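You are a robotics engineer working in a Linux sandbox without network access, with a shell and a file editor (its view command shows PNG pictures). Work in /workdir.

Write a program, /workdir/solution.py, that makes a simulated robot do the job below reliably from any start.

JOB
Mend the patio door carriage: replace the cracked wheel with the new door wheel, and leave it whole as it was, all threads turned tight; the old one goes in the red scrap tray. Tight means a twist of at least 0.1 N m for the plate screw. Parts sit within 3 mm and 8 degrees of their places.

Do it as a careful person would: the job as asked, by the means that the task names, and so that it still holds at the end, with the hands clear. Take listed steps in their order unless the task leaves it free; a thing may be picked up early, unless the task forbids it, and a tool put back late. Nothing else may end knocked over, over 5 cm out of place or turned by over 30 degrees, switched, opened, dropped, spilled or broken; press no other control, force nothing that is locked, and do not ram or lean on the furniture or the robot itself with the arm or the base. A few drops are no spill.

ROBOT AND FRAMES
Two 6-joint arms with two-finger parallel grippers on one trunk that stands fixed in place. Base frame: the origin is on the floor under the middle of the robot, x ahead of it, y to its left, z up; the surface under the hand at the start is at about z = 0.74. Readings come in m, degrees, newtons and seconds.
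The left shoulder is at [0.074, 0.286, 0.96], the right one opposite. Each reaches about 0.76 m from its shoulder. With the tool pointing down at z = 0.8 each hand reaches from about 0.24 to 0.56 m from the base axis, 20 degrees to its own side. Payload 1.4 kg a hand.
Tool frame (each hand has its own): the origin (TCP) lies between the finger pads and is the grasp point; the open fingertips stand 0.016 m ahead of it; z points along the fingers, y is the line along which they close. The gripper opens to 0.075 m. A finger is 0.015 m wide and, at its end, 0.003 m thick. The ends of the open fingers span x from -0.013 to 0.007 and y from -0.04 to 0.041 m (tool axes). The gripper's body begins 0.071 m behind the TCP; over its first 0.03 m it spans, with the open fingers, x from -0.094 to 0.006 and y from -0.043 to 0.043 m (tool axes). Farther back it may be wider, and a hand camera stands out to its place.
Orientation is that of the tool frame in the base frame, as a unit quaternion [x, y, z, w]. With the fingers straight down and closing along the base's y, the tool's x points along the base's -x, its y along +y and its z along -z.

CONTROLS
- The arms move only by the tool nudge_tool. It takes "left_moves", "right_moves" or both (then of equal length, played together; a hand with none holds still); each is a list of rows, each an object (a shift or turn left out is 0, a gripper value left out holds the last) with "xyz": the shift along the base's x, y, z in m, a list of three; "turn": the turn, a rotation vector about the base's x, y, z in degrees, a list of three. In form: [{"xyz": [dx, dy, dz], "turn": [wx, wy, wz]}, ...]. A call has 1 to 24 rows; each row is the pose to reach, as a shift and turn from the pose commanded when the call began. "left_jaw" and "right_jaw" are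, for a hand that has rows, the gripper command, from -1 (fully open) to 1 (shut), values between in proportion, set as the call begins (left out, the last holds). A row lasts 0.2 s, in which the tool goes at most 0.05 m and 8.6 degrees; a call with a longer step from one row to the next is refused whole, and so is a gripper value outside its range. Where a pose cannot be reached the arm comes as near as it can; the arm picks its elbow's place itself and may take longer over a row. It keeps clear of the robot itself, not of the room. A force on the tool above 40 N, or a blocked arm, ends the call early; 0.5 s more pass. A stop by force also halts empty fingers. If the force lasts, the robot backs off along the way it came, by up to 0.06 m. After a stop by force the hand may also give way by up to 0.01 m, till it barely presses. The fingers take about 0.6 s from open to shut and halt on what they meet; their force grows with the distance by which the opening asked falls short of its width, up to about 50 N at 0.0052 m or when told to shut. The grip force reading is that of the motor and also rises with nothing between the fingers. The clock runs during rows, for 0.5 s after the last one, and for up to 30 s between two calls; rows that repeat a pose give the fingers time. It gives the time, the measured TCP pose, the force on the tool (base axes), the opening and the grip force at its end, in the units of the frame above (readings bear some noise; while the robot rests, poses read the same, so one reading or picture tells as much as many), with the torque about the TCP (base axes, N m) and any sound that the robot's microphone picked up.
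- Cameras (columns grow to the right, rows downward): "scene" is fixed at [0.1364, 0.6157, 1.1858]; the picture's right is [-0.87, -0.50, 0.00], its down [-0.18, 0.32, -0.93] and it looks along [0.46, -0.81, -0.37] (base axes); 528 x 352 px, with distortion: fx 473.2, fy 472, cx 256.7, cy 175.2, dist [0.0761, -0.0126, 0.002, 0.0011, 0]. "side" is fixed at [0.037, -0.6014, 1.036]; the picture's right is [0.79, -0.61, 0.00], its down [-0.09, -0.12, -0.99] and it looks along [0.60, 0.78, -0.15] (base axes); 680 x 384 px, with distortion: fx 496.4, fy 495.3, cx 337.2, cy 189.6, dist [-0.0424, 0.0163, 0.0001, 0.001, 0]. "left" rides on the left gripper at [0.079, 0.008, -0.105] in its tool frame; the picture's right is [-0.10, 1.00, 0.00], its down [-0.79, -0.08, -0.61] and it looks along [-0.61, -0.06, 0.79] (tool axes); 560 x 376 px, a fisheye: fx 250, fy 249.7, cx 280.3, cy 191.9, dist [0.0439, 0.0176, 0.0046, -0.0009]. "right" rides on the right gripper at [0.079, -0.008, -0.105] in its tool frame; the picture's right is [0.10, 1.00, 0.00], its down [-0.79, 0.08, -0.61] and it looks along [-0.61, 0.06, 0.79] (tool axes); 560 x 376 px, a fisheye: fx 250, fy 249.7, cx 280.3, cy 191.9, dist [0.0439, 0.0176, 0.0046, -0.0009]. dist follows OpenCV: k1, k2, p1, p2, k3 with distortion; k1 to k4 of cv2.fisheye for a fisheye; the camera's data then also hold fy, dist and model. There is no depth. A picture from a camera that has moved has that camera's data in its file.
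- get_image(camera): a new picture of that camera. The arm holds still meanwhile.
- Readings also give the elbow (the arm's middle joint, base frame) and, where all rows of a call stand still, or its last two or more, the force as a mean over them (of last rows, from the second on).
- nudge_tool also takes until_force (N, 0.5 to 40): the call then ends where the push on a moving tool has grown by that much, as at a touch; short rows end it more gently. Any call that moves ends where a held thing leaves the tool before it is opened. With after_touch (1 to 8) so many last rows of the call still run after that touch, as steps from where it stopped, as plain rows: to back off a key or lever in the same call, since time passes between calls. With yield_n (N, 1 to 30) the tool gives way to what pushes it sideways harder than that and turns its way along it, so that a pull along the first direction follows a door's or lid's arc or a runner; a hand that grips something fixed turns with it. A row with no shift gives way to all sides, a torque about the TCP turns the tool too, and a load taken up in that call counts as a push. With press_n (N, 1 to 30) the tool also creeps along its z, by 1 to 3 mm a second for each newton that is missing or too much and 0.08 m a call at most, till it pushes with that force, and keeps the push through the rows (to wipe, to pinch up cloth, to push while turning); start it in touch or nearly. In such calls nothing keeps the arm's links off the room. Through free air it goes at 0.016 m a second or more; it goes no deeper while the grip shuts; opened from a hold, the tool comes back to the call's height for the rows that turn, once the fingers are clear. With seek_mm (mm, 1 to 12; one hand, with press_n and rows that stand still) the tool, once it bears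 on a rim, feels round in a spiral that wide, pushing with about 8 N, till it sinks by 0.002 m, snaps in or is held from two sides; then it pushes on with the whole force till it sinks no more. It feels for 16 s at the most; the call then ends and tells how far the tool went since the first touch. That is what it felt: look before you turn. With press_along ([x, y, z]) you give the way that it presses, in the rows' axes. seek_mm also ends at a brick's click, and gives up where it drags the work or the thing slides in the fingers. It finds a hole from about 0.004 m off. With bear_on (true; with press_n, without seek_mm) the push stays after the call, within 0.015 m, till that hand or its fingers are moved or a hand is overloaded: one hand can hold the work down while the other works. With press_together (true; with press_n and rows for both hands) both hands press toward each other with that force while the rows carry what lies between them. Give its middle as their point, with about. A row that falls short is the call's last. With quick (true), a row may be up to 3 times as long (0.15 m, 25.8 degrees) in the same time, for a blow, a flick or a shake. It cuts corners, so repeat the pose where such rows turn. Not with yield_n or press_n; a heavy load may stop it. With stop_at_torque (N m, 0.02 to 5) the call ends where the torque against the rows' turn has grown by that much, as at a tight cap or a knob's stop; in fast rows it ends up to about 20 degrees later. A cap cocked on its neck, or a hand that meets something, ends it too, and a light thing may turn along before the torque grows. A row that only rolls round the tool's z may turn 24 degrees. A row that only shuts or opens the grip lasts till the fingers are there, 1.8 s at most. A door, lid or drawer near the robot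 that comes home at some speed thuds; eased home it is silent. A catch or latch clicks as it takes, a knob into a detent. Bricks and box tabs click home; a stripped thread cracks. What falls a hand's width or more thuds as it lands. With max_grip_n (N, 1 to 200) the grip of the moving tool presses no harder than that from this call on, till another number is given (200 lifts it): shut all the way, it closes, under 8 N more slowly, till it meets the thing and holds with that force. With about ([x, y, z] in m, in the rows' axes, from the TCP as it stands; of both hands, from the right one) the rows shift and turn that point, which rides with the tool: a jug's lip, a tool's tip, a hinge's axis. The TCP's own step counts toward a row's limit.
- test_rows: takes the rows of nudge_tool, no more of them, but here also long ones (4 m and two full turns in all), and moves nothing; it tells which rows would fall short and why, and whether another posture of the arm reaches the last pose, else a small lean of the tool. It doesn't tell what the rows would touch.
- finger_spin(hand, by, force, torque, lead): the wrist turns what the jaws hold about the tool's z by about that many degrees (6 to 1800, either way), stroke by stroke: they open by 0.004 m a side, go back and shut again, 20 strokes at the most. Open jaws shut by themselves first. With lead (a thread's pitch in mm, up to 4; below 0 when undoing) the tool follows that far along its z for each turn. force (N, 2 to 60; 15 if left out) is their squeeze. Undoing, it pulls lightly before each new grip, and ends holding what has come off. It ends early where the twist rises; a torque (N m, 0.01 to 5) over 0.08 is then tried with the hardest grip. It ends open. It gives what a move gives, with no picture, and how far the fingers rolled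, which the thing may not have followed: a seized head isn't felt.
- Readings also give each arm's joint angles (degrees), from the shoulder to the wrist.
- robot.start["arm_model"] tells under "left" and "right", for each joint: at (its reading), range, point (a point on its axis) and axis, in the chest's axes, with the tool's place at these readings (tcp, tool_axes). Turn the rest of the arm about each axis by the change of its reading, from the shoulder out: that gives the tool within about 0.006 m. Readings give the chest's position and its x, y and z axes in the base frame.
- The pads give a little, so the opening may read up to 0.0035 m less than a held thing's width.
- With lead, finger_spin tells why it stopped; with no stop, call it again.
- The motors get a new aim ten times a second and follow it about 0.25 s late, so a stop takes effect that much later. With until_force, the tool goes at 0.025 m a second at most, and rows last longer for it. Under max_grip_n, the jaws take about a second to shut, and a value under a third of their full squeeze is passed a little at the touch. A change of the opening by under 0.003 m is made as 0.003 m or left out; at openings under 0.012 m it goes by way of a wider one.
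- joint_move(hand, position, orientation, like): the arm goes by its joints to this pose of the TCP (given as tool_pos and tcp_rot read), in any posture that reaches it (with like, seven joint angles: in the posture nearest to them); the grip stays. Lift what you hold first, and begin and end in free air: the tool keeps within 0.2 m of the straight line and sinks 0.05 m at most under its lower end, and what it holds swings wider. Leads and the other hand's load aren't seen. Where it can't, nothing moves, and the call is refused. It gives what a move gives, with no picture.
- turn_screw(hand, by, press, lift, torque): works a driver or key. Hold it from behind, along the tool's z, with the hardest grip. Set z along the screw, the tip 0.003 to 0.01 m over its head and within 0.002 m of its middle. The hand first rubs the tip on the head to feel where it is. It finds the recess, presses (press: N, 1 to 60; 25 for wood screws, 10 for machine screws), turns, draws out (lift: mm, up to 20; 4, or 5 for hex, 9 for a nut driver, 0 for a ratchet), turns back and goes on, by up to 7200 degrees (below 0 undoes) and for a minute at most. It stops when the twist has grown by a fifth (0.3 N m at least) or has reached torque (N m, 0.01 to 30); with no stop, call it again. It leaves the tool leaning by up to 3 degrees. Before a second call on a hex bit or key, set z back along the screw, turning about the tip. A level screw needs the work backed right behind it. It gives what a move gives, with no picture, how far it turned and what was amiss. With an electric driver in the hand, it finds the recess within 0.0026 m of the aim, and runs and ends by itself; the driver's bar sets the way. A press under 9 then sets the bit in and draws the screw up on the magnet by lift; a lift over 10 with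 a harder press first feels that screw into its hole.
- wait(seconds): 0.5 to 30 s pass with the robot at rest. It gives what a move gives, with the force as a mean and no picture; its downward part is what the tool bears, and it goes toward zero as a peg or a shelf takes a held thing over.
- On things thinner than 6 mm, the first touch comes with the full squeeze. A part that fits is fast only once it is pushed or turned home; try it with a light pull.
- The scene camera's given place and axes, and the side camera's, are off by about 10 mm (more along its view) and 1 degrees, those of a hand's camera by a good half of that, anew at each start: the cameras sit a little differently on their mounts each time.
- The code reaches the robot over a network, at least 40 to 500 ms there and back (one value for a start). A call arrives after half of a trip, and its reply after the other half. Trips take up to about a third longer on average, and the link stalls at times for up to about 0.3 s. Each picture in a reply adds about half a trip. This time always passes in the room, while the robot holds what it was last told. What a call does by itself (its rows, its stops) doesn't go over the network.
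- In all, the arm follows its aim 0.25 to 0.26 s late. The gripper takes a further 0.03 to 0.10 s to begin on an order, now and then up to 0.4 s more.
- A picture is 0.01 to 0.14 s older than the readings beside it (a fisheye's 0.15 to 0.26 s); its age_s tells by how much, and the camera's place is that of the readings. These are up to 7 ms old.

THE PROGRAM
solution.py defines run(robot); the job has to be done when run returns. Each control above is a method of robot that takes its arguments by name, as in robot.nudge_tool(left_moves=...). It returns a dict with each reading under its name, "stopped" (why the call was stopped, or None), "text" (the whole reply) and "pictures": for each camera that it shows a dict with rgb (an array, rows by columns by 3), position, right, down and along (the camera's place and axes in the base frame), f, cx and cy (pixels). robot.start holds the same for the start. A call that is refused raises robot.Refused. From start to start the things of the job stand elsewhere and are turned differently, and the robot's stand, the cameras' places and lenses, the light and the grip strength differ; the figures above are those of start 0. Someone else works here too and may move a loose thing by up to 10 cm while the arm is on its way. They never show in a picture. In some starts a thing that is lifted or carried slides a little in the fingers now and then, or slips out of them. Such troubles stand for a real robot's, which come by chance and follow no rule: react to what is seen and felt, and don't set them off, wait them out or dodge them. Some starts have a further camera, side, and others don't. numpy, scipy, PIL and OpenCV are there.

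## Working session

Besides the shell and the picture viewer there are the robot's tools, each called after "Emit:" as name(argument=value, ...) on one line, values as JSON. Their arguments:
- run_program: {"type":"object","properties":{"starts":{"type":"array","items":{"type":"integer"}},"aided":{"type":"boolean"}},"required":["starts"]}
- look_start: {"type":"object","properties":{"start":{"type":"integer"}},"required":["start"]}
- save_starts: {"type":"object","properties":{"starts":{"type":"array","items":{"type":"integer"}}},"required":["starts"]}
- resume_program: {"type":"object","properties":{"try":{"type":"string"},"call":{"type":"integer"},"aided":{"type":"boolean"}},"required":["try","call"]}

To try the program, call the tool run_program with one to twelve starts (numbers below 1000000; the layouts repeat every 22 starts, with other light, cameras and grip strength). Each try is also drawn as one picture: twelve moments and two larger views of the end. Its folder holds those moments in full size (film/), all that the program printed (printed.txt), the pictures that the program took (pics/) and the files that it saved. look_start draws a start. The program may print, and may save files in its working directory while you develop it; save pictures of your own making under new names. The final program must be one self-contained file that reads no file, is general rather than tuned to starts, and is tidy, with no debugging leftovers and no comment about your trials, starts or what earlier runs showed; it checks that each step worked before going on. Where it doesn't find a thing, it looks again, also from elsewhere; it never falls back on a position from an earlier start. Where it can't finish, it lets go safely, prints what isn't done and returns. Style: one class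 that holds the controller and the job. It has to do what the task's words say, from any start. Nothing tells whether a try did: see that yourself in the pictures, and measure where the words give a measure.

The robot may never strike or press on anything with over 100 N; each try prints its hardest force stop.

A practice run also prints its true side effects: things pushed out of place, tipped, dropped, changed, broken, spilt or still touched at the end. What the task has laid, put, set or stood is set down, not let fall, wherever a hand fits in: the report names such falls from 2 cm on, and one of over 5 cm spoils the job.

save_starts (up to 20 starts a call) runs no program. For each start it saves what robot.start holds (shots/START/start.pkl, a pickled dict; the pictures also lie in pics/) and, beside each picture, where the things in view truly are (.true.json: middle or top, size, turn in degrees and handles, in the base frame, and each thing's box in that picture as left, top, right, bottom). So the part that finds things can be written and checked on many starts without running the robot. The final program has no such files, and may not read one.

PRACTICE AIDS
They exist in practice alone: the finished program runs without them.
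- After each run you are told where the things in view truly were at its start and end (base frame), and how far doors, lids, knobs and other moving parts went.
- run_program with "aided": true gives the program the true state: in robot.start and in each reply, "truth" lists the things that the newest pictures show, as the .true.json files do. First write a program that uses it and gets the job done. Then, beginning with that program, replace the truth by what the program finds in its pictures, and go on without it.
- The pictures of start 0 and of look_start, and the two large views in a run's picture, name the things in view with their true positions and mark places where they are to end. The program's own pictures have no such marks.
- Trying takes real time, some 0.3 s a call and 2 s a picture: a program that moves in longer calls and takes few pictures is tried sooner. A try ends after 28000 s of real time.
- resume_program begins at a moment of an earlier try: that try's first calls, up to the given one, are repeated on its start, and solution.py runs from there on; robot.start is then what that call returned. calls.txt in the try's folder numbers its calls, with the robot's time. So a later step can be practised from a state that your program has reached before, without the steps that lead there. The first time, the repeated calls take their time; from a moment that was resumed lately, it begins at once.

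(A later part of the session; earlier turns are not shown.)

```bash
cd /workdir; cat src/f_job.py
```

```text
    # ------------------------------------------------------------ getting to know the bench

    def calibrate(self, hand, poses):
        """Learns how the arm differs from its readings by looking at the carriage from several sides."""
        for _ in self.lookouts(hand):
            view = self.snap(hand)
            seems = self.spot([view], "stand")
            if seems is not None and hand == "right":
                self.put("stand", upright(seems, BENCH), None)
            if seems is not None and self.sight(view, "stand", near=seems):
                break
        else:
            raise Unfinished("the carriage is nowhere to be seen")
        views = [view]
        for xyz, yaw, pitch in poses:
            goal = self.where("stand") @ hand_pose(xyz, yaw * DEG, pitch * DEG)
            self.travel(hand, self.within_reach(hand, goal))
            views.append(self.look(hand))
        return views

    def survey(self):
        """Finds the carriage and the other things, and sets both arms right."""
        for hand in HANDS:
            view = make_view(self.robot.start["pictures"][hand])
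            for _ in self.lookouts(hand) if not self.find_seat(view, hand) else ():
                if self.find_seat(self.snap(hand), hand):
                    break
        far = standing((2, 0, 0))
        self.add("stand", far)
        self.add("body", np.eye(4), "stand")
        self.add("plate", pose((0, 0, PLATE_SEAT)), "body")
        for pin, wheel, spacer in zip(PINS, ("good wheel", "cracked wheel"), ("other spacer", "spacer")):
            self.add(wheel, pose((*pin, WHEEL_SEAT)), "body")
            self.add(spacer, pose((*pin, SPACER_SEAT)), "body")
        views = self.calibrate("right", [((-0.17, -0.03, 0.29), 0, 0), ((-0.05, 0.04, 0.27), 30, 25)])
        for name in ("block", "tray", "new wheel", "leaflet"):
            self.add(name, far)
        self.add("driver", pose((0, 0, BLOCK_FLOOR)), "block")
        for name in ("block", "tray", "new wheel"):
            self.find(name, views=views)
        seems = self.spot(views, "leaflet")
        if seems is not None:
            self.put("leaflet", upright(seems, BENCH), None)
        grid = bench_grid(0, 0.01)
        for view in views:
            self.pose_view(view)
            self.bare |= in_sight(view, grid) & (colours(view, grid)["grey"] > 0.5)
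        for xyz, yaw, pitch in (((-0.05, -0.02, 0.12), 40, 10), ((-0.06, -0.02, 0.13), -10, 35)):
            self.travel("right", self.where("stand") @ hand_pose(xyz, yaw * DEG, pitch * DEG))
            view = self.look("right")
        self.tell_wheels(view)
        self.calibrate("left", [((-0.1, 0.12, 0.16), -45, 55)])

    def tell_wheels(self, view):
        """The cracked wheel has yellowed. Notes which of the two pins it is on."""
        rim = circle(0, 0, 0.013, 0.0215, 60)["edges"][:, :3]
        rim = rim[rim[:, 0] < -0.012]
        good, cracked = (colours(view, apply(self.where(name), rim))["yellow"].mean()
                         for name in ("good wheel", "cracked wheel"))
        log("yellow", good, cracked)
        if good > cracked:
            for a, b in (("good wheel", "cracked wheel"), ("other spacer", "spacer")):
                self.things[a]["at"], self.things[b]["at"] = self.things[b]["at"], self.things[a]["at"]
        self.pin = self.things["cracked wheel"]["at"][:2, 3]

    def free_spots(self, name, near):
        """Bare places on the bench with room for a thing and the fingers round it, the nearest first."""
        grid, out = bench_grid(0, 0.01), []
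        points = outer_points(KINDS[name]["shape"])
        places = grid[8:36:2, 10:-10:2].reshape(-1, 3)
        for xyz in places[np.argsort(norm(places[:, :2] - near[:2]))]:
            at = standing(xyz, heading(self.where("stand")))
            covered = apply(at, points)
            cells = np.round((covered[:, :2] - grid[0, 0, :2]) / 0.01).astype(int).clip(0, np.array(self.bare.shape) - 1)
            if (self.bare[tuple(cells.T)].mean() > 0.9 and all(norm(xyz - each[:3, 3]) > 0.03 for each in out)
                    and all(distance(covered, thing["shape"], self.where(each)).min() > 0.035
                            for each, thing in self.things.items() if each != name)):
                out.append(at)
            if len(out) == 12:
                break
        return out

    # ------------------------------------------------------------ carrying flat things

    def reach_for(self, hand, name, at, grip, margin=MM):
        """The thing's pose at a place, turned, if it is round, so that the hand has room to grip it; or None."""
        away = at[:3, 3] - self.arms[hand]["points"][0]
        easiest = heading(self.where("stand")) if at[2, 3] > BENCH + 0.01 else np.arctan2(away[1], away[0])
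        turns = np.array(sorted(range(-70, 71, 10), key=abs)) * DEG
        for yaw in [heading(at)] if name == "plate" else easiest + turns:
            goal = standing(at[:3, 3], yaw) @ grip
            if self.clearance(hand, raised(goal, 0.006), KINDS[name]["width"] + 0.016, name) > margin:
                room = self.room(hand, goal, raised(goal, 0.05))
                if room > 2:
                    return standing(at[:3, 3], yaw)
                if room < -25:
                    break
        return None

    def plan(self, name, ways, targets):
        """The best of the ways to hold a thing with which it can be both taken and brought to one of the targets."""
        for margin in (5 * MM, MM):
            for hand, pitch in ways:
                places = (self.reach_for(hand, name, at, pinch(name, pitch), margin) for at in [self.where(name)] + targets)
                if next(places) is not None and any(place is not None for place in places):
                    return hand, pitch
        return None

    def best_place(self, hand, name, targets, grip):
        """The first of the targets at which the hand has ample room, or else just enough."""
        places = (self.reach_for(hand, name, at, grip, margin) for margin in (5 * MM, MM) for at in targets)
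        return next((place for place in places if place is not None), None)

    def take(self, name, hand, pitch):
        kind, grip, seated = KINDS[name], pinch(name, pitch), self.things[name]["by"] == "body"
        self.make_way(hand)
        self.grip(hand, kind["width"] + 0.016)
        for height in (0.05, 0.024, None):
            place = self.best_place(hand, name, [self.where(name)], grip)
            if place is None:
                raise Trouble(f"there is no room to grip the {name}")
            if height:
                self.travel(hand, raised(place @ grip, height), exactly=True)
                view = self.look(hand)
                if seated:
                    self.find_body(view)
                elif not self.sight(view, name, ON_BENCH):
                    raise Trouble(f"the {name} is not where it was", name)
        goal = place @ grip
        self.align(hand, raised(goal, 0.022), (0, 0, 0.016), 1.2 * MM)
        self.move(hand, goal, stride=0.006)
        log_truth(self, "at the " + name, fmt(gap(self.tool(hand), goal)))
        if abs(self.grip(hand, 0, kind["squeeze"]) - kind["width"]) > 3.5 * MM:
            self.grip(hand, kind["width"] + 0.016)
            raise Trouble(f"the fingers missed the {name}", None if seated else name)
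        self.put(name, place, hand)
        self.things[name]["at"][1, 3] = 0
        self.things[name]["way"] = hand, pitch
        rise = BENCH + PIN_TOP + 0.015 - place[2, 3] if seated else 0.025
        self.move(hand, goal, raised(goal, rise), stride=0.007, load=kind["weight"])
        log_truth(self, "lifted " + name, fmt(gap(self.tool(hand), raised(goal, rise))))
        if not self.find_held(self.look(hand)):
            print(f"The {name} is felt in the hand, but hard to see.")

    def carry(self, name, ways, targets):
        """Takes a thing up. Returns the hand, and a target that it can bring the thing to.

        Where no one grip will do for both ends, the thing is laid down in front of the robot and taken anew.
        """
        middle = np.array([0.39, 0.02])
        for _ in range(2):
            if self.things[name]["by"] not in HANDS:
                way = self.plan(name, ways, targets) or self.plan(name, ALL_WAYS, self.free_spots(name, middle))
                log("plan", name, way)
                if way is None:
                    raise Unfinished(f"the {name} is out of reach")
                self.take(name, *way)
            hand, pitch = self.things[name]["way"]
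            place = self.best_place(hand, name, targets if (hand, pitch) in ways else [], pinch(name, pitch))
            if place is not None:
                return hand, place
            self.lay_aside(name, middle)
        raise Unfinished(f"the {name} can't be brought to its place")

    def lay(self, hand, place, on=None):
        """Sets down what the hand holds, on the bench or in the tray, and sees that it lies there."""
        name = self.held(hand)
        self.travel(hand, raised(place, 0.04) @ inv(self.things[name]["at"]), exactly=True)
        view = self.look(hand)
        self.find_held(view)
        if on:
            inside = inv(self.where(on)) @ place
            if not self.sight(view, on, ON_BENCH):
                raise Trouble(f"the {on} is not where it was", on)
            place = self.where(on) @ inside
        goal = place @ inv(self.things[name]["at"])
        self.align(hand, raised(goal, 0.035), within=2.5 * MM)
        self.move(hand, raised(goal, 0.002), stride=0.008)
        self.move(hand, raised(goal, -0.001), load=0.0)
        log_truth(self, "laid " + name, fmt(gap(self.tool(hand), goal)))
        self.release(hand, on)
        self.put(name, upright(self.where(name), place[2, 3]), on)
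        self.move(hand, raised(goal, 0.05), stride=0.012)
        if not self.sight(self.look(hand), name, ON_BENCH):
            raise Trouble(f"the {name} doesn't lie where it was put", name)

    def lay_aside(self, name, near):
        """Lays a thing on a free spot of the bench."""
        spots = self.free_spots(name, near)
        if self.things[name]["by"] not in HANDS:
            way = self.plan(name, FINE_WAYS, spots)
            if way is None:
                raise Unfinished(f"there is no place to lay the {name}")
            self.take(name, *way)
        hand, pitch = self.things[name]["way"]
        place = self.best_place(hand, name, spots, pinch(name, pitch))
        if place is None:
            raise Unfinished(f"there is no place to lay the {name}")
        self.lay(hand, place)

    def take_off(self, name, offset):
        """Takes a part off the carriage and lays it near this place in the carriage's frame."""
        if self.things[name]["by"] is not None:
            self.lay_aside(name, apply(self.where("stand"), offset))

    def scrap(self, name):
        places = [self.where("tray") @ pose((0, y, TRAY_FLOOR)) for y in (0, -0.015, 0.015)]
        self.lay(*self.carry(name, ALL_WAYS, places), on="tray")

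    def slip_on(self, name, seat):
        """Slips a part over the pins, down to its seat in the carriage's frame."""
        hand, place = self.carry(name, FINE_WAYS, [self.where("body") @ pose(seat)])
        turn = heading(place) - heading(self.where("body"))

        def goal(height):
            return self.where("body") @ standing((*seat[:2], height), turn) @ inv(self.things[name]["at"])

        def height():
            return (inv(self.where("body")) @ self.where(name))[2, 3]

        self.travel(hand, goal(PIN_TOP + 0.022), exactly=True)
        for hover in (0.012, 0.006):
            view = self.look(hand)
            self.find_body(view)
            if not self.find_held(view):
                raise Trouble(f"the {name} can't be made out in the hand")
            self.align(hand, goal(PIN_TOP + hover), self.things[name]["at"][:3, 3])
        weight = self.load[hand]
        log_truth(self, "over the pin", round(height() / MM, 1))
        for depth in (max(seat[2], PIN_TOP - 0.008), seat[2]):
            self.move(hand, goal(depth), stride=0.004, load=weight - 1)
            for push, wiggle in ((2, 0.5), (3, 0.8), (5, 1.0)):
                log_truth(self, "pushed", round(height() / MM, 1), self.state[hand + "_wrist_force"])
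                if height() > depth + 1.5 * MM:
                    self.move(hand, goal(depth), load=weight - push, wiggle=wiggle)
            if height() > depth + 2.5 * MM:
                raise Trouble(f"the {name} doesn't go down over the pin")
        self.move(hand, goal(seat[2]), load=-1.0)
        above = raised(goal(seat[2]), 0.06)
        self.release(hand, "body", 0.012)
        self.move(hand, above, stride=0.008)
        self.things[name]["at"] = pose(seat)
        view = self.look(hand)
        self.find_body(view)
        self.refine(view, name, spread(1.0, 1.0))
        miss = gap(self.things[name]["at"], pose(seat))
        self.things[name]["at"] = pose(seat)
        log_truth(self, "seated " + name, fmt(miss))

    # ------------------------------------------------------------ the driver

    def over_screw(self, index, height, grip):
        """The tool's pose for the driver's tip at this height over a screw, turned the way the arm reaches it."""
        away = apply(self.where("body"), (*SCREWS[index], 0)) - self.arms["right"]["points"][0]
        return standing(apply(self.where("body"), (*SCREWS[index], height)), 0.8 * np.arctan2(away[1], away[0])) @ grip

    def driver_pitch(self):
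        """The least pitch of the grip at which the arm reaches both the block and the screws."""
        for pitch in np.arange(28, 51, 2) * DEG:
            grip = hand_pose(DRIVER_GRIP, 0, pitch)
            goals = [raised(self.where("driver") @ grip, height) for height in (0, BLOCK_TOP)]
            if self.room("right", *goals, *(self.over_screw(index, 0.07, grip) for index in (0, 1))) > 1:
                return pitch
        raise Unfinished("the driver is out of reach")

    def take_driver(self):
        if self.held("right") == "driver":
            return
        self.make_way("right")
        self.grip("right", OPEN)
        grip = hand_pose(DRIVER_GRIP, 0, self.driver_pitch())
        for back in ((-0.11, 0, 0.03), (-0.055, 0, 0.02)):
            self.travel("right", self.where("driver") @ pose(back) @ grip, exactly=True)
            view = self.look("right")
            if not self.sight(view, "block", ON_BENCH):
                raise Trouble("the block is not where it was", "block")
            if not self.refine(view, "driver", spread((1, 1, 0.3), (0.7, 0.7, 3)), widen=(1, 3)):
                raise Trouble("the driver can't be made out")
        goal = self.where("driver") @ grip
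        self.settle("right", goal, wiggle=0.6)
        if abs(self.grip("right", 0) - KINDS["driver"]["width"]) > 3 * MM:
            self.grip("right", OPEN)
            self.move("right", goal @ pose((0, 0, -0.06)))
            raise Trouble("the fingers missed the driver", "block")
        self.put("driver", self.where("driver"), "right")
        here = self.tool("right")
        self.move("right", here, self.within_reach("right", raised(here, BLOCK_TOP + 0.006)), stride=0.012,
                  load=KINDS["driver"]["weight"])
        log_truth(self, "lifted driver")

    def stow_driver(self):
        def goal(height):
            return self.where("block") @ pose((0, 0, height)) @ inv(self.things["driver"]["at"])

        for back in (0.07, 0.02):
            self.travel("right", self.within_reach("right", self.where("block") @ pose((-back, 0, BLOCK_TOP + 0.018))
                                                   @ inv(self.things["driver"]["at"])), exactly=True)
            view = self.look("right")
            self.find_held(view)
            if not self.sight(view, "block", ON_BENCH) and back > 0.05:
                raise Trouble("the block is not where it was", "block")
        self.align("right", goal(BLOCK_TOP + 0.006), self.things["driver"]["at"][:3, 3], 1.2 * MM)
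        self.move("right", goal(BLOCK_TOP - 0.012), stride=0.006)
        log_truth(self, "into the block", fmt(gap(self.tool("right"), goal(BLOCK_TOP - 0.012))))
        if self.where("driver")[2, 3] > BENCH + BLOCK_TOP - 0.005:
            raise Trouble("the driver doesn't go into its hole")
        self.move("right", goal(BLOCK_FLOOR + 0.002), stride=0.012)
        self.move("right", goal(BLOCK_FLOOR), load=0.0)
        here = self.tool("right")
        self.release("right", "block", OPEN)
        self.things["driver"]["at"] = standing((0, 0, BLOCK_FLOOR), heading(self.things["driver"]["at"]))
        self.move("right", here @ pose((0, 0, -0.035)), self.where("block") @ pose((-0.09, 0, 0.04)) @ inv(self.where("block")) @ here)
        log_truth(self, "stowed")

    def bar_shows(self, view):
        """Which way the bar is set, by the coloured end that stands far out; 0 if neither does."""
        ends = [apply(self.where("driver"), [(side * x, 0.004, 0.1025) for x in (0.0235, 0.025, 0.0265)]) for side in (-1, 1)]
        red, green = (colours(view, end)[colour].mean() for end, colour in zip(ends, ("red", "green")))
        log("bar", red, green)
        return 0 if abs(red - green) < 0.3 else UNDO if green > red else TIGHTEN

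    def set_bar(self, way):
        """The left hand squeezes the driver's bar over: red end in to undo, green end in to tighten."""
        shown = standing((0.43, -0.03, 1.03), 20 * DEG) @ pose(rotvec=(25 * DEG, 0, 0)) @ pose((0, 0, -DRIVER_GRIP[2]))
        self.travel("right", shown @ inv(self.things["driver"]["at"]), exactly=True)
        self.find_held(self.snap("right"))
        self.grip("left", OPEN)
        self.move("left", self.where("driver") @ bar_pinch(way, 0.13))
        try:
            for force in (6, 15, 30, None):
                self.settle("left", self.where("driver") @ bar_pinch(way, 0.05))
                view = self.snap("left")
                if not self.sight(view, "driver"):
                    raise Trouble("the left hand can't make out the driver")
                if self.bar_shows(view) == way:
                    return
                if force:
                    self.align("left", self.where("driver") @ bar_pinch(way, 0.045), within=1.5 * MM)
                    self.move("left", self.where("driver") @ bar_pinch(way, 0), stride=0.01)
                    log_truth(self, "at the bar")
                    self.grip("left", 0, force)
                    log_truth(self, "pinched", self.width("left"))
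                    self.grip("left", OPEN)
                    self.move("left", self.where("driver") @ bar_pinch(way, 0.04), stride=0.015)
            raise Trouble("the bar doesn't go over")
        finally:
            self.move("left", self.where("driver") @ bar_pinch(way, 0.13))
            self.make_way("right")

    def turn_screw(self, index, way):
        """Sets the bit in a screw and presses, which makes the driver run."""
        def goal(height, back=0.0):
            return self.over_screw(index, height, pose((-back, 0, 0)) @ inv(self.things["driver"]["at"]))

        def tip():
            return (inv(self.where("body")) @ self.where("driver"))[2, 3]

        head, weight = HEAD_TOP + (THREAD if way == TIGHTEN else 0), KINDS["driver"]["weight"]
        for back, height in ((0.06, 0.025), (0.0, 0.012)):
            self.travel("right", goal(head + height, back), exactly=True)
            view = self.look("right")
            self.find_body(view)
            if not self.find_held(view):
                raise Trouble("the driver can't be made out in the hand")
        self.align("right", goal(head + 0.004), self.things["driver"]["at"][:3, 3])
        log_truth(self, "over the screw")
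        self.move("right", goal(head - RECESS), stride=0.003, load=weight - 2.5)
        log_truth(self, "set in")
        start = tip()
        self.move("right", goal(head - RECESS + way * THREAD / 3), load=weight - 9)
        for _ in range(8):
            log_truth(self, "running", self.state["right_torque"], self.state["right_wrist_force"])
            self.pause(0.5)
        end = tip()
        self.move("right", goal(end + 0.001), load=weight - 2)
        self.move("right", goal(end + 0.001), goal(end + 0.025), stride=0.008, load=weight)
        log_truth(self, "off the screw", round((end - start) / MM, 1))
        if way * (end - start) < 1.5 * MM:
            raise Trouble("the screw didn't turn")

    # ------------------------------------------------------------ the job

    def back_off(self):
        """Lifts both hands off the work."""
        for hand in HANDS:
            name, here = self.held(hand), self.tool(hand)
            self.load[hand] = KINDS[name]["weight"] if name else 0.0
            if (self.where(name) if name else here)[2, 3] < BENCH + 0.09:
                self.move(hand, here, self.within_reach(hand, raised(here, 0.04)), stride=0.01)

    def attempt(self, step, *arguments):
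        trouble = None
        for _ in range(5):
            try:
                if trouble:
                    self.back_off()
                    if trouble.lost:
                        self.find(trouble.lost, "left" if self.held("left") else "right")
                return step(*arguments)
            except Trouble as error:
                print(f"Trying again: {error}.")
                trouble = Trouble(str(error), error.lost)
        raise Unfinished(str(trouble))

    def steps(self):
        def drive(way):
            return [("take the driver", self.take_driver), ("set the driver's bar", self.set_bar, way),
                    ("turn the first screw", self.turn_screw, 0, way), ("turn the second screw", self.turn_screw, 1, way),
                    ("put the driver back", self.stow_driver)]

        return [*drive(UNDO),
                ("take the plate off", self.take_off, "plate", (-0.12, -0.02, 0)),
                ("take the spacer off", self.take_off, "spacer", (-0.1, 0.13, 0)),
                ("scrap the cracked wheel", self.scrap, "cracked wheel"),
                ("fit the new wheel", self.slip_on, "new wheel", (*self.pin, WHEEL_SEAT)),
                ("fit the spacer", self.slip_on, "spacer", (*self.pin, SPACER_SEAT)),
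                ("fit the plate", self.slip_on, "plate", (0, 0, PLATE_SEAT)),
                *drive(TIGHTEN)]
```

```bash
cd /workdir; cat src/a_geom.py src/c_arm.py src/d_shapes.py; cat tools/debug_tail.py exp/full.py tools/build.sh
```

```text
"""Mends the patio door carriage: swaps the cracked wheel for the new one."""
from functools import lru_cache
from itertools import chain, combinations

import cv2
import numpy as np
from scipy.spatial import ConvexHull
from scipy.spatial.transform import Rotation

MM = 0.001
DEG = np.pi / 180
UP = np.array([0.0, 0.0, 1.0])


# ---------------------------------------------------------------- poses (4 x 4 matrices)

def pose(xyz=(0, 0, 0), rotvec=(0, 0, 0)):
    out = np.eye(4)
    out[:3, :3] = cv2.Rodrigues(np.array(rotvec, float))[0]
    out[:3, 3] = xyz
    return out


def inv(a):
    out = np.eye(4)
    out[:3, :3] = a[:3, :3].T
    out[:3, 3] = -a[:3, :3].T @ a[:3, 3]
    return out


def apply(a, points):
    return np.asarray(points, float) @ a[:3, :3].T + a[:3, 3]


def twist(step, pivot):
    """The motion that turns by step[3:] about the pivot and shifts by step[:3]."""
    out = pose(rotvec=step[3:6])
    out[:3, 3] = pivot - out[:3, :3] @ pivot + step[:3]
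    return out


def gap(to, start):
    """Shift and rotation vector from one pose to another."""
    turn = Rotation.from_matrix(to[:3, :3] @ start[:3, :3].T).as_rotvec()
    return np.concatenate([to[:3, 3] - start[:3, 3], turn])


def moved(a, step):
    return twist(np.asarray(step, float), a[:3, 3]) @ a


def raised(a, height):
    return pose((0, 0, height)) @ a


def heading(a):
    return np.arctan2(a[1, 0] - a[0, 1], a[0, 0] + a[1, 1])


def standing(xyz, yaw=0.0):
    return pose(xyz, (0, 0, yaw))


def upright(a, height):
    return standing((a[0, 3], a[1, 3], height), heading(a))


def hand_pose(xyz, yaw=0.0, pitch=0.0):
    """Fingers down, tipped forward by pitch, and turned about the vertical by yaw."""
    return standing(xyz, yaw) @ pose(rotvec=(0, np.pi - pitch, 0))


def unit(v):
    return v / (np.linalg.norm(v, axis=-1, keepdims=True) + 1e-12)


def norm(v):
    return np.linalg.norm(v, axis=-1)


# ---------------------------------------------------------------- arms

def make_arm(start, hand):
    """The chain of an arm's six joints, in the base frame, from the robot's own description."""
    model = start["arm_model"][hand]
    chest = pose(start["chest position"])
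    chest[:3, :3] = np.array(start["chest axes"]).T
    used = [k for k, axis in enumerate(model["axis"]) if any(axis)]
    tool = pose(model["tcp"], Rotation.from_matrix(np.array(model["tool_axes"]).T).as_rotvec())
    return {"points": apply(chest, model["point"])[used], "axes": unit(np.array(model["axis"])[used] @ chest[:3, :3].T),
            "home": np.radians(model["at"])[used], "range": np.radians(model["range"])[used], "tool": chest @ tool,
            "used": used}


def forward(arm, angles):
    """The tool's pose at these joint angles, its Jacobian, and a point on each joint's axis."""
    carry, axes, points = np.eye(4), [], []
    for point, axis, turn in zip(arm["points"], arm["axes"], angles - arm["home"]):
        axes.append(carry[:3, :3] @ axis)
        points.append(apply(carry, point))
        carry = carry @ twist(np.concatenate([np.zeros(3), axis * turn]), point)
    tool, axes, points = carry @ arm["tool"], np.array(axes), np.array(points)
    return tool, np.hstack([np.cross(axes, tool[:3, 3] - points), axes]).T, points


def solve(arm, goal, near=None):
    """Joint angles for a tool pose, and the least room in degrees that a joint has left (below 0: out of reach)."""
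    angles = arm["home"].copy() if near is None else near
    low, high = arm["range"].T.copy()
    low[2] = max(low[2], 16 * DEG)
    for _ in range(25 if near is None else 8):
        tool, jacobian, _ = forward(arm, angles)
        error = gap(goal, tool)
        if norm(error) < 1e-6:
            break
        change = np.linalg.solve(jacobian.T @ jacobian + 1e-6 * np.eye(6), jacobian.T @ error)
        angles = (angles + change * min(1.0, 0.5 / np.abs(change).max())).clip(low, high)
    room = np.minimum(angles - low, high - angles) * (1, 1, 0.5, 1, 1, 1)
    return angles, room.min() / DEG - norm(error) / MM



# ---------------------------------------------------------------- the things, measured in m
# Each frame lies under its thing's middle. The carriage's has y along the plate and the wheels toward -x.

BENCH = 0.74
PINS = [(-0.006, y) for y in (-0.04, 0.04)]
SCREWS = [(0.0, y) for y in (-0.094, 0.094)]
WHEEL_SEAT, SPACER_SEAT, PLATE_SEAT, PIN_TOP = 0.0157, 0.0315, 0.0382, 0.045
HEAD_TOP, RECESS, THREAD = 0.05, 0.0027, 0.004
BLOCK_TOP, BLOCK_FLOOR, TRAY_FLOOR, BAR_TRAVEL = 0.07, 0.006, 0.004, 0.005

STAND = box(-0.044, 0.042, -0.1279, 0.1279, 0, 0.0069) + box(-0.0319, 0.0295, -0.1141, 0.1141, 0.0069, 0.0137)
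STAND += [piece for x in (-0.0371, 0.035) for y in (-0.1211, 0.1211)
          for piece in disc(x, y, 0.0069, 0.009, 0.0025, "t", 8)]
STAND += box(0.08, 0.1106, -0.1001, -0.0199, 0, 0.0128)
BODY = [piece for ends in ((-0.1053, -0.0831), (0.0831, 0.1053))
        for piece in box(-0.0231, 0.0231, *ends, 0.0137, 0.0379, "ts")]
BODY += box(0.0192, 0.0231, -0.0831, 0.0831, 0.0137, 0.037, "t") + [circle(*xy, 0.0379, 0.0029, 10) for xy in SCREWS]
BODY += [piece for xy in PINS for piece in disc(*xy, 0.0137, 0.0428, 0.006, "s")]
PLATE = box(-0.0231, 0.0231, -0.1052, 0.1052, 0, 0.0066, "tb") + [circle(*xy, 0.0066, 0.0063) for xy in PINS]
PLATE += box(-0.0056, 0.0056, -0.0245, 0.0245, 0.0066, 0.018, "tb")
PLATE += [piece for xy in SCREWS for piece in disc(*xy, 0.0066, 0.016, 0.0055, "")]
WHEEL = disc(0, 0, 0.0012, 0.0148, 0.022, "tb", 40) + [circle(0, 0, 0.0148, 0.006, 14)]
SPACER = disc(0, 0, 0, 0.0058, 0.012, "tb", 32)
BLOCK = box(-0.035, 0.035, -0.0525, 0.0525, 0, BLOCK_TOP) + [circle(0, 0, BLOCK_TOP, 0.0054, 14)]
TRAY = box(-0.048, 0.048, -0.06, 0.06, 0, 0.027)[1:] + box(-0.048, 0.048, -0.06, 0.06, 0, TRAY_FLOOR, "")
TRAY += [box(*wall, 0, 0.027, "")[0] for wall in ((-0.048, -0.044, -0.06, 0.06), (0.044, 0.048, -0.06, 0.06),
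                                                  (-0.048, 0.048, -0.06, -0.056), (-0.048, 0.048, 0.056, 0.06))]
BOARD = [(-0.05, -0.21, 0.002), (-0.05, 0.21, 0.002), (0.1, 0.21, 0.265), (0.1, -0.21, 0.265)]
LEAFLET = outline(BOARD, step=8 * MM) + [solid(BOARD + [(0.14, y, 0) for y in (-0.21, 0.21)])]


def driver_shape(bar=None):
    """The driver, with its tip at the origin and the bar's red end toward -x; bar is the bar's shift along x."""
    corners = [disc(x, y, 0.118, 0.22, 0.006, "s", step=5 * MM) for x in (-0.015, 0.015) for y in (-0.015, 0.015)]
    out = [corner[1] for corner in corners] + [solid(np.vstack([corner[0]["corners"] for corner in corners]))]
    for side in (-1, 1):
        out += [line((side * 0.0195, -0.012, z), (side * 0.0195, 0.012, z)) for z in (0.1135, 0.2193)]
        out += [line((-0.012, side * 0.0195, z), (0.012, side * 0.0195, z)) for z in (0.1135, 0.2193)]
        out += outline([(x, side * 0.0213, z) for x, z, _ in rectangle(-0.013, 0.013, 0.1263, 0.1903, 0)])
    out += disc(0, 0, 0.095, 0.1135, 0.0143, "s") + disc(0, 0, 0.012, 0.086, 0.0033, "s")
    out += disc(0, 0, 0, 0.012, 0.002, "")
    if bar is not None:
        out += box(bar - 0.0252, bar + 0.0252, -0.004, 0.004, 0.0985, 0.1066, step=3 * MM, trim=0.5 * MM)
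    return out


# How each kind of thing looks from above: its colour, the height where that shows, and its half sizes or radius.
# For what gets carried: its width between the fingers, the height of their tips, the squeeze and its weight in N.
KINDS = {
    "stand": {"shape": STAND, "colour": "blue", "top": 0.01, "half": (0.043, 0.128)},
    "body": {"shape": BODY},
    "block": {"shape": BLOCK, "colour": "yellow", "top": 0.05, "half": (0.04, 0.055)},
    "tray": {"shape": TRAY, "colour": "red", "top": 0.016, "half": (0.05, 0.062)},
    "leaflet": {"shape": LEAFLET, "colour": "white", "top": 0.0, "half": (0.05, 0.22)},
    "driver": {"shape": driver_shape(), "width": 0.042, "squeeze": 200, "weight": 3.1},
    "plate": {"shape": PLATE, "colour": "white", "top": 0.006, "half": (0.023, 0.105),
              "width": 0.051, "tips": 0.008, "squeeze": 40, "weight": 2.7},
    "new wheel": {"shape": WHEEL, "colour": "white", "top": 0.012, "half": (0.023,),
                  "width": 0.043, "tips": 0.003, "squeeze": 25, "weight": 0.2},
    "cracked wheel": {"shape": WHEEL, "colour": "yellow", "top": 0.012, "half": (0.023,),
                      "width": 0.043, "tips": 0.003, "squeeze": 25, "weight": 0.2},
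    "spacer": {"shape": SPACER, "colour": "yellow", "top": 0.005, "half": (0.013,),
               "width": 0.023, "tips": 0.001, "squeeze": 20, "weight": 0.1},
    "good wheel": {"shape": WHEEL},
    "other spacer": {"shape": SPACER},
}


def finger_outline(width):
    """The edges of both fingers that their own camera sees, in the tool's frame."""
    back = np.array([(5.25, 3.3, 15), (5.3, 4.6, 8), (5.5, 6.45, -4), (5.65, 9.45, -16), (5.8, 15.35, -30),
                     (6.0, 20.2, -42), (6.1, 24.9, -54)]) * MM
    face = np.array([(-3.3, 0, 15.5), (-12.8, 0.33, 8), (-22.8, 0.52, -4), (-33.1, 1.35, -15)]) * MM
    tip = np.array([(5.25, 0.4, 16), (5.25, 2.6, 16)]) * MM
    out = []
    for side in (-1, 1):
        for corners, step in ((back, 2 * MM), (face, 3 * MM), (tip, 0.4 * MM)):
            corners = (corners + (0, width / 2, 0)) * (1, side, 1)
            out += [line(a, b, step, 0) for a, b in zip(corners, corners[1:])]
    return out


@lru_cache(maxsize=None)
def gripper_solids(millimetres):
    """The gripper's fingers, at an opening of so many mm, and its body, in the tool's frame."""
    sections = np.array([(-4, 3.4, 16), (-14, 4.6, 8), (-34, 9.5, -16), (-66, 22, -46), (-94, 26, -66)]) * MM
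    out = [solid([(x, side * (millimetres * MM / 2 + y), z) for far, thick, z in pair
                  for x in (far, 0.006) for y in (0, thick)])
           for side in (-1, 1) for pair in zip(sections, sections[1:])]
    return out + box(-0.09, 0.008, -0.05, 0.05, -0.09, -0.06, "") + box(-0.075, -0.013, -0.03, 0.03, -0.25, -0.09, "")


@lru_cache(maxsize=None)
def gripper_points(millimetres):
    """Points all over the gripper and its camera, and how much room each of them wants."""
    pieces = gripper_solids(millimetres) + box(0.075, 0.1, -0.02, 0.02, -0.128, -0.103, "")
    points = np.vstack([outer_points(pieces), line((0, 0, -0.125), (0.075, 0, -0.115), 0.01)["edges"][:, :3]])
    return points, np.minimum(0.08 * (0.016 - points[:, 2]), 0.008)


# ---------------------------------------------------------------- colours, and first guesses of where things are

CELL = 4 * MM


def bench_grid(height, cell=CELL):
    axes = np.arange(0.2, 0.85, cell), np.arange(-0.6, 0.4, cell), [BENCH + height]
    return np.stack(np.meshgrid(*axes, indexing="ij"), -1)[:, :, 0]


def colours(view, points):
    """How much, from 0 to 1, the view shows each colour at these points. The bench is taken to be grey."""
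    if "grey" not in view:
        spots = bench_grid(0, 0.02)[2:-8, 7:-7]
        spots = spots[in_sight(view, spots)]
        view["grey"] = np.median(sample(view["image"], project(view, spots)), 0) if len(spots) > 40 else 110
    r, g, b = np.moveaxis(np.log((sample(view["image"], project(view, points)) + 8) / (view["grey"] + 8)), -1, 0)
    signs = {"blue": b - r - 0.28, "red": r - g - 0.55, "green": g - np.maximum(r, b) - 0.25,
             "yellow": np.minimum(r - b - 0.32, 0.55 - r + g), "white": np.minimum(g - 0.3, 0.32 - np.abs(r - b)),
             "grey": np.minimum(0.2 - np.abs(r - b), 0.7 - np.abs(g))}
    return {name: (0.5 + 5 * sign).clip(0, 1) for name, sign in signs.items()}


def guesses(view, kind, count=3):
    """The upright poses at which the view shows most of the kind's colour, with little of it round about."""
    grid = bench_grid(kind["top"])
    seen = in_sight(view, grid).astype(np.float32)
    colour = (colours(view, grid)[kind["colour"]] * seen).astype(np.float32)
    reach = int(norm(np.array(kind["half"])) / CELL) + 6
    x, y = np.mgrid[-reach:reach + 1, -reach:reach + 1] * CELL
    yaws = np.arange(-90, 90, 10) * DEG if len(kind["half"]) == 2 else [0.0]
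    scores = []
    for yaw in yaws:
        along = np.abs([x * np.cos(yaw) + y * np.sin(yaw), y * np.cos(yaw) - x * np.sin(yaw)])
        beyond = (np.array([np.hypot(x, y)] if len(yaws) == 1 else along).T - kind["half"]).max(-1).T
        shares = []
        for zone in (beyond < 0, (beyond > 0.004) & (beyond < 0.02)):
            zone = (zone / zone.sum()).astype(np.float32)
            sums = [cv2.filter2D(layer, -1, zone, borderType=cv2.BORDER_CONSTANT) for layer in (colour, seen)]
            shares.append(sums[0] / np.maximum(sums[1], 0.7))
        scores.append(shares[0] - shares[1])
    best, out = np.max(scores, 0), []
    while len(out) < count and best.max() > 0.12:
        i, j = np.unravel_index(best.argmax(), best.shape)
        out.append(standing((*grid[i, j, :2], BENCH), yaws[np.argmax([score[i, j] for score in scores])]))
        best[norm(grid - grid[i, j]) < 1.5 * min(kind["half"])] = 0
    return out


import pickle, base64, zlib, traceback, time
np.set_printoptions(precision=4,suppress=True,linewidth=200)
def fmt(g): return np.round(np.r_[g[:3]/MM,g[3:]/DEG],1).tolist()
_log=open('log.txt','w')
def log(*a): print(*a,file=_log,flush=True)
_print=print
def print(*a,**k):
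    _print(*a,**k)
    if 'file' not in k: log('PRINT',*a)
class Counted:
    def __init__(s,robot,n=0): s.r=robot; s.n=n; s.start=robot.start; s.Refused=robot.Refused; s.last=robot.start; s.truth=robot.start.get('truth',[])
    def __getattr__(s,k):
        f=getattr(s.r,k)
        def g(**a):
            out=f(**a); s.n+=1; s.last=out; s.truth=out.get('truth',[])
            return out
        return g
def _state(m): 
    d={k:v for k,v in m.__dict__.items() if k not in('robot',)}
    d['state']={k:v for k,v in d['state'].items() if k!='pictures'}
    d['things']={n:{k:v for k,v in t.items() if k in('at','by','way')} for n,t in d['things'].items()}
    return d
def checkpoint(m,name):
    pickle.dump((m.robot.n,_state(m)),open(f'ck_{name}.pkl','wb')); log('=== checkpoint',name,'call',m.robot.n,'clock',m.state['clock'],'cpu',round(time.process_time()))
def restore(robot):
    n,d=pickle.loads(zlib.decompress(base64.b64decode(CK)))
    m=CarriageMender.__new__(CarriageMender); m.__dict__.update(d); m.robot=Counted(robot,n)
    m.things={n:dict(KINDS[n],**t) for n,t in m.things.items()}
    return m
def log_view(m,view):
    log('snap',view['hand'],'v_%d'%m.robot.n)
    pickle.dump(({k:v for k,v in view.items() if k not in('edge maps','image','screens')},_state(m)),open(f'v_{m.robot.n}.pkl','wb'))
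def tail(m):
    t=m.state['text'].split('chest axes')[-1].split(']]')[-1].strip().replace('\n',' ')
    return t[:200]
def log_play(m,hand,rows,options):
    log('      play',m.robot.n,hand,len(rows),fmt(gap(m.command(hand,m.angles[hand]),m.sent[hand])),m.state[hand+'_wrist_force'],m.width(hand),m.state['stopped'] or '',options or '',tail(m))
def log_truth(m,what,*a):
    est=''
    for h in HANDS:
        n=m.held(h)
        if n: est+=f' {n}@{np.round(apply(inv(m.where("body")),m.where(n)[:3,3])/MM,1).tolist()}'
    log('>>',what,*a,est,tail(m))
    T=m.robot.truth
    b=[t for t in T if t['name']=='carriage body']
    if b: m.body_truth=np.array(b[0]['centre'][:2]+[BENCH])
    o=getattr(m,'body_truth',np.zeros(3))
    skip=('leaflet','red scrap tray','electric cross screwdriver')
    if T: log('      T',' | '.join(f"{t['name'][-7:] if t['name'][:3]!='way' else 'bar'} {np.round((np.array(t.get('pivot',t.get('centre')))-o)/MM).astype(int).tolist()} {t.get('tilt',t.get('now'))}" for t in T if t['name'] not in skip and 'centre' in t))
def develop(robot,first=None,last=99):
    if 'CK' in globals(): m=restore(robot); first=m.next_step if first is None else first
    else:
        m=CarriageMender(Counted(robot)); first=0
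    try:
        if 'CK' not in globals():
            m.attempt(m.survey); m.next_step=0; checkpoint(m,'00')
            for n in ('stand','block','tray','new wheel','leaflet'): log(n,m.where(n)[:3,3],round(heading(m.where(n))/DEG))
        for i,(what,*step) in list(enumerate(m.steps()))[first:last]:
            log('#####',i,what); m.attempt(*step); m.next_step=i+1; checkpoint(m,'%02d'%(i+1))
    except Exception:
        print(traceback.format_exc()[-700:])
    return m
def run(robot):
    develop(robot,None,LAST)
LAST=16
#!/bin/bash
# usage: build.sh experiment.py [checkpoint.pkl]
cd /workdir; cat src/[a-y]_*.py tools/debug_tail.py "$1" > solution.py
if [ -n "$2" ]; then python3 - "$2" >> solution.py <<'EOP'
import sys,zlib,base64,pickle
b=open(sys.argv[1],'rb').read()
print("\nCK=%r"%base64.b64encode(zlib.compress(b)))
print('resume at call',pickle.loads(b)[0],file=sys.stderr)
EOP
fi
python3 -m py_compile solution.py
```

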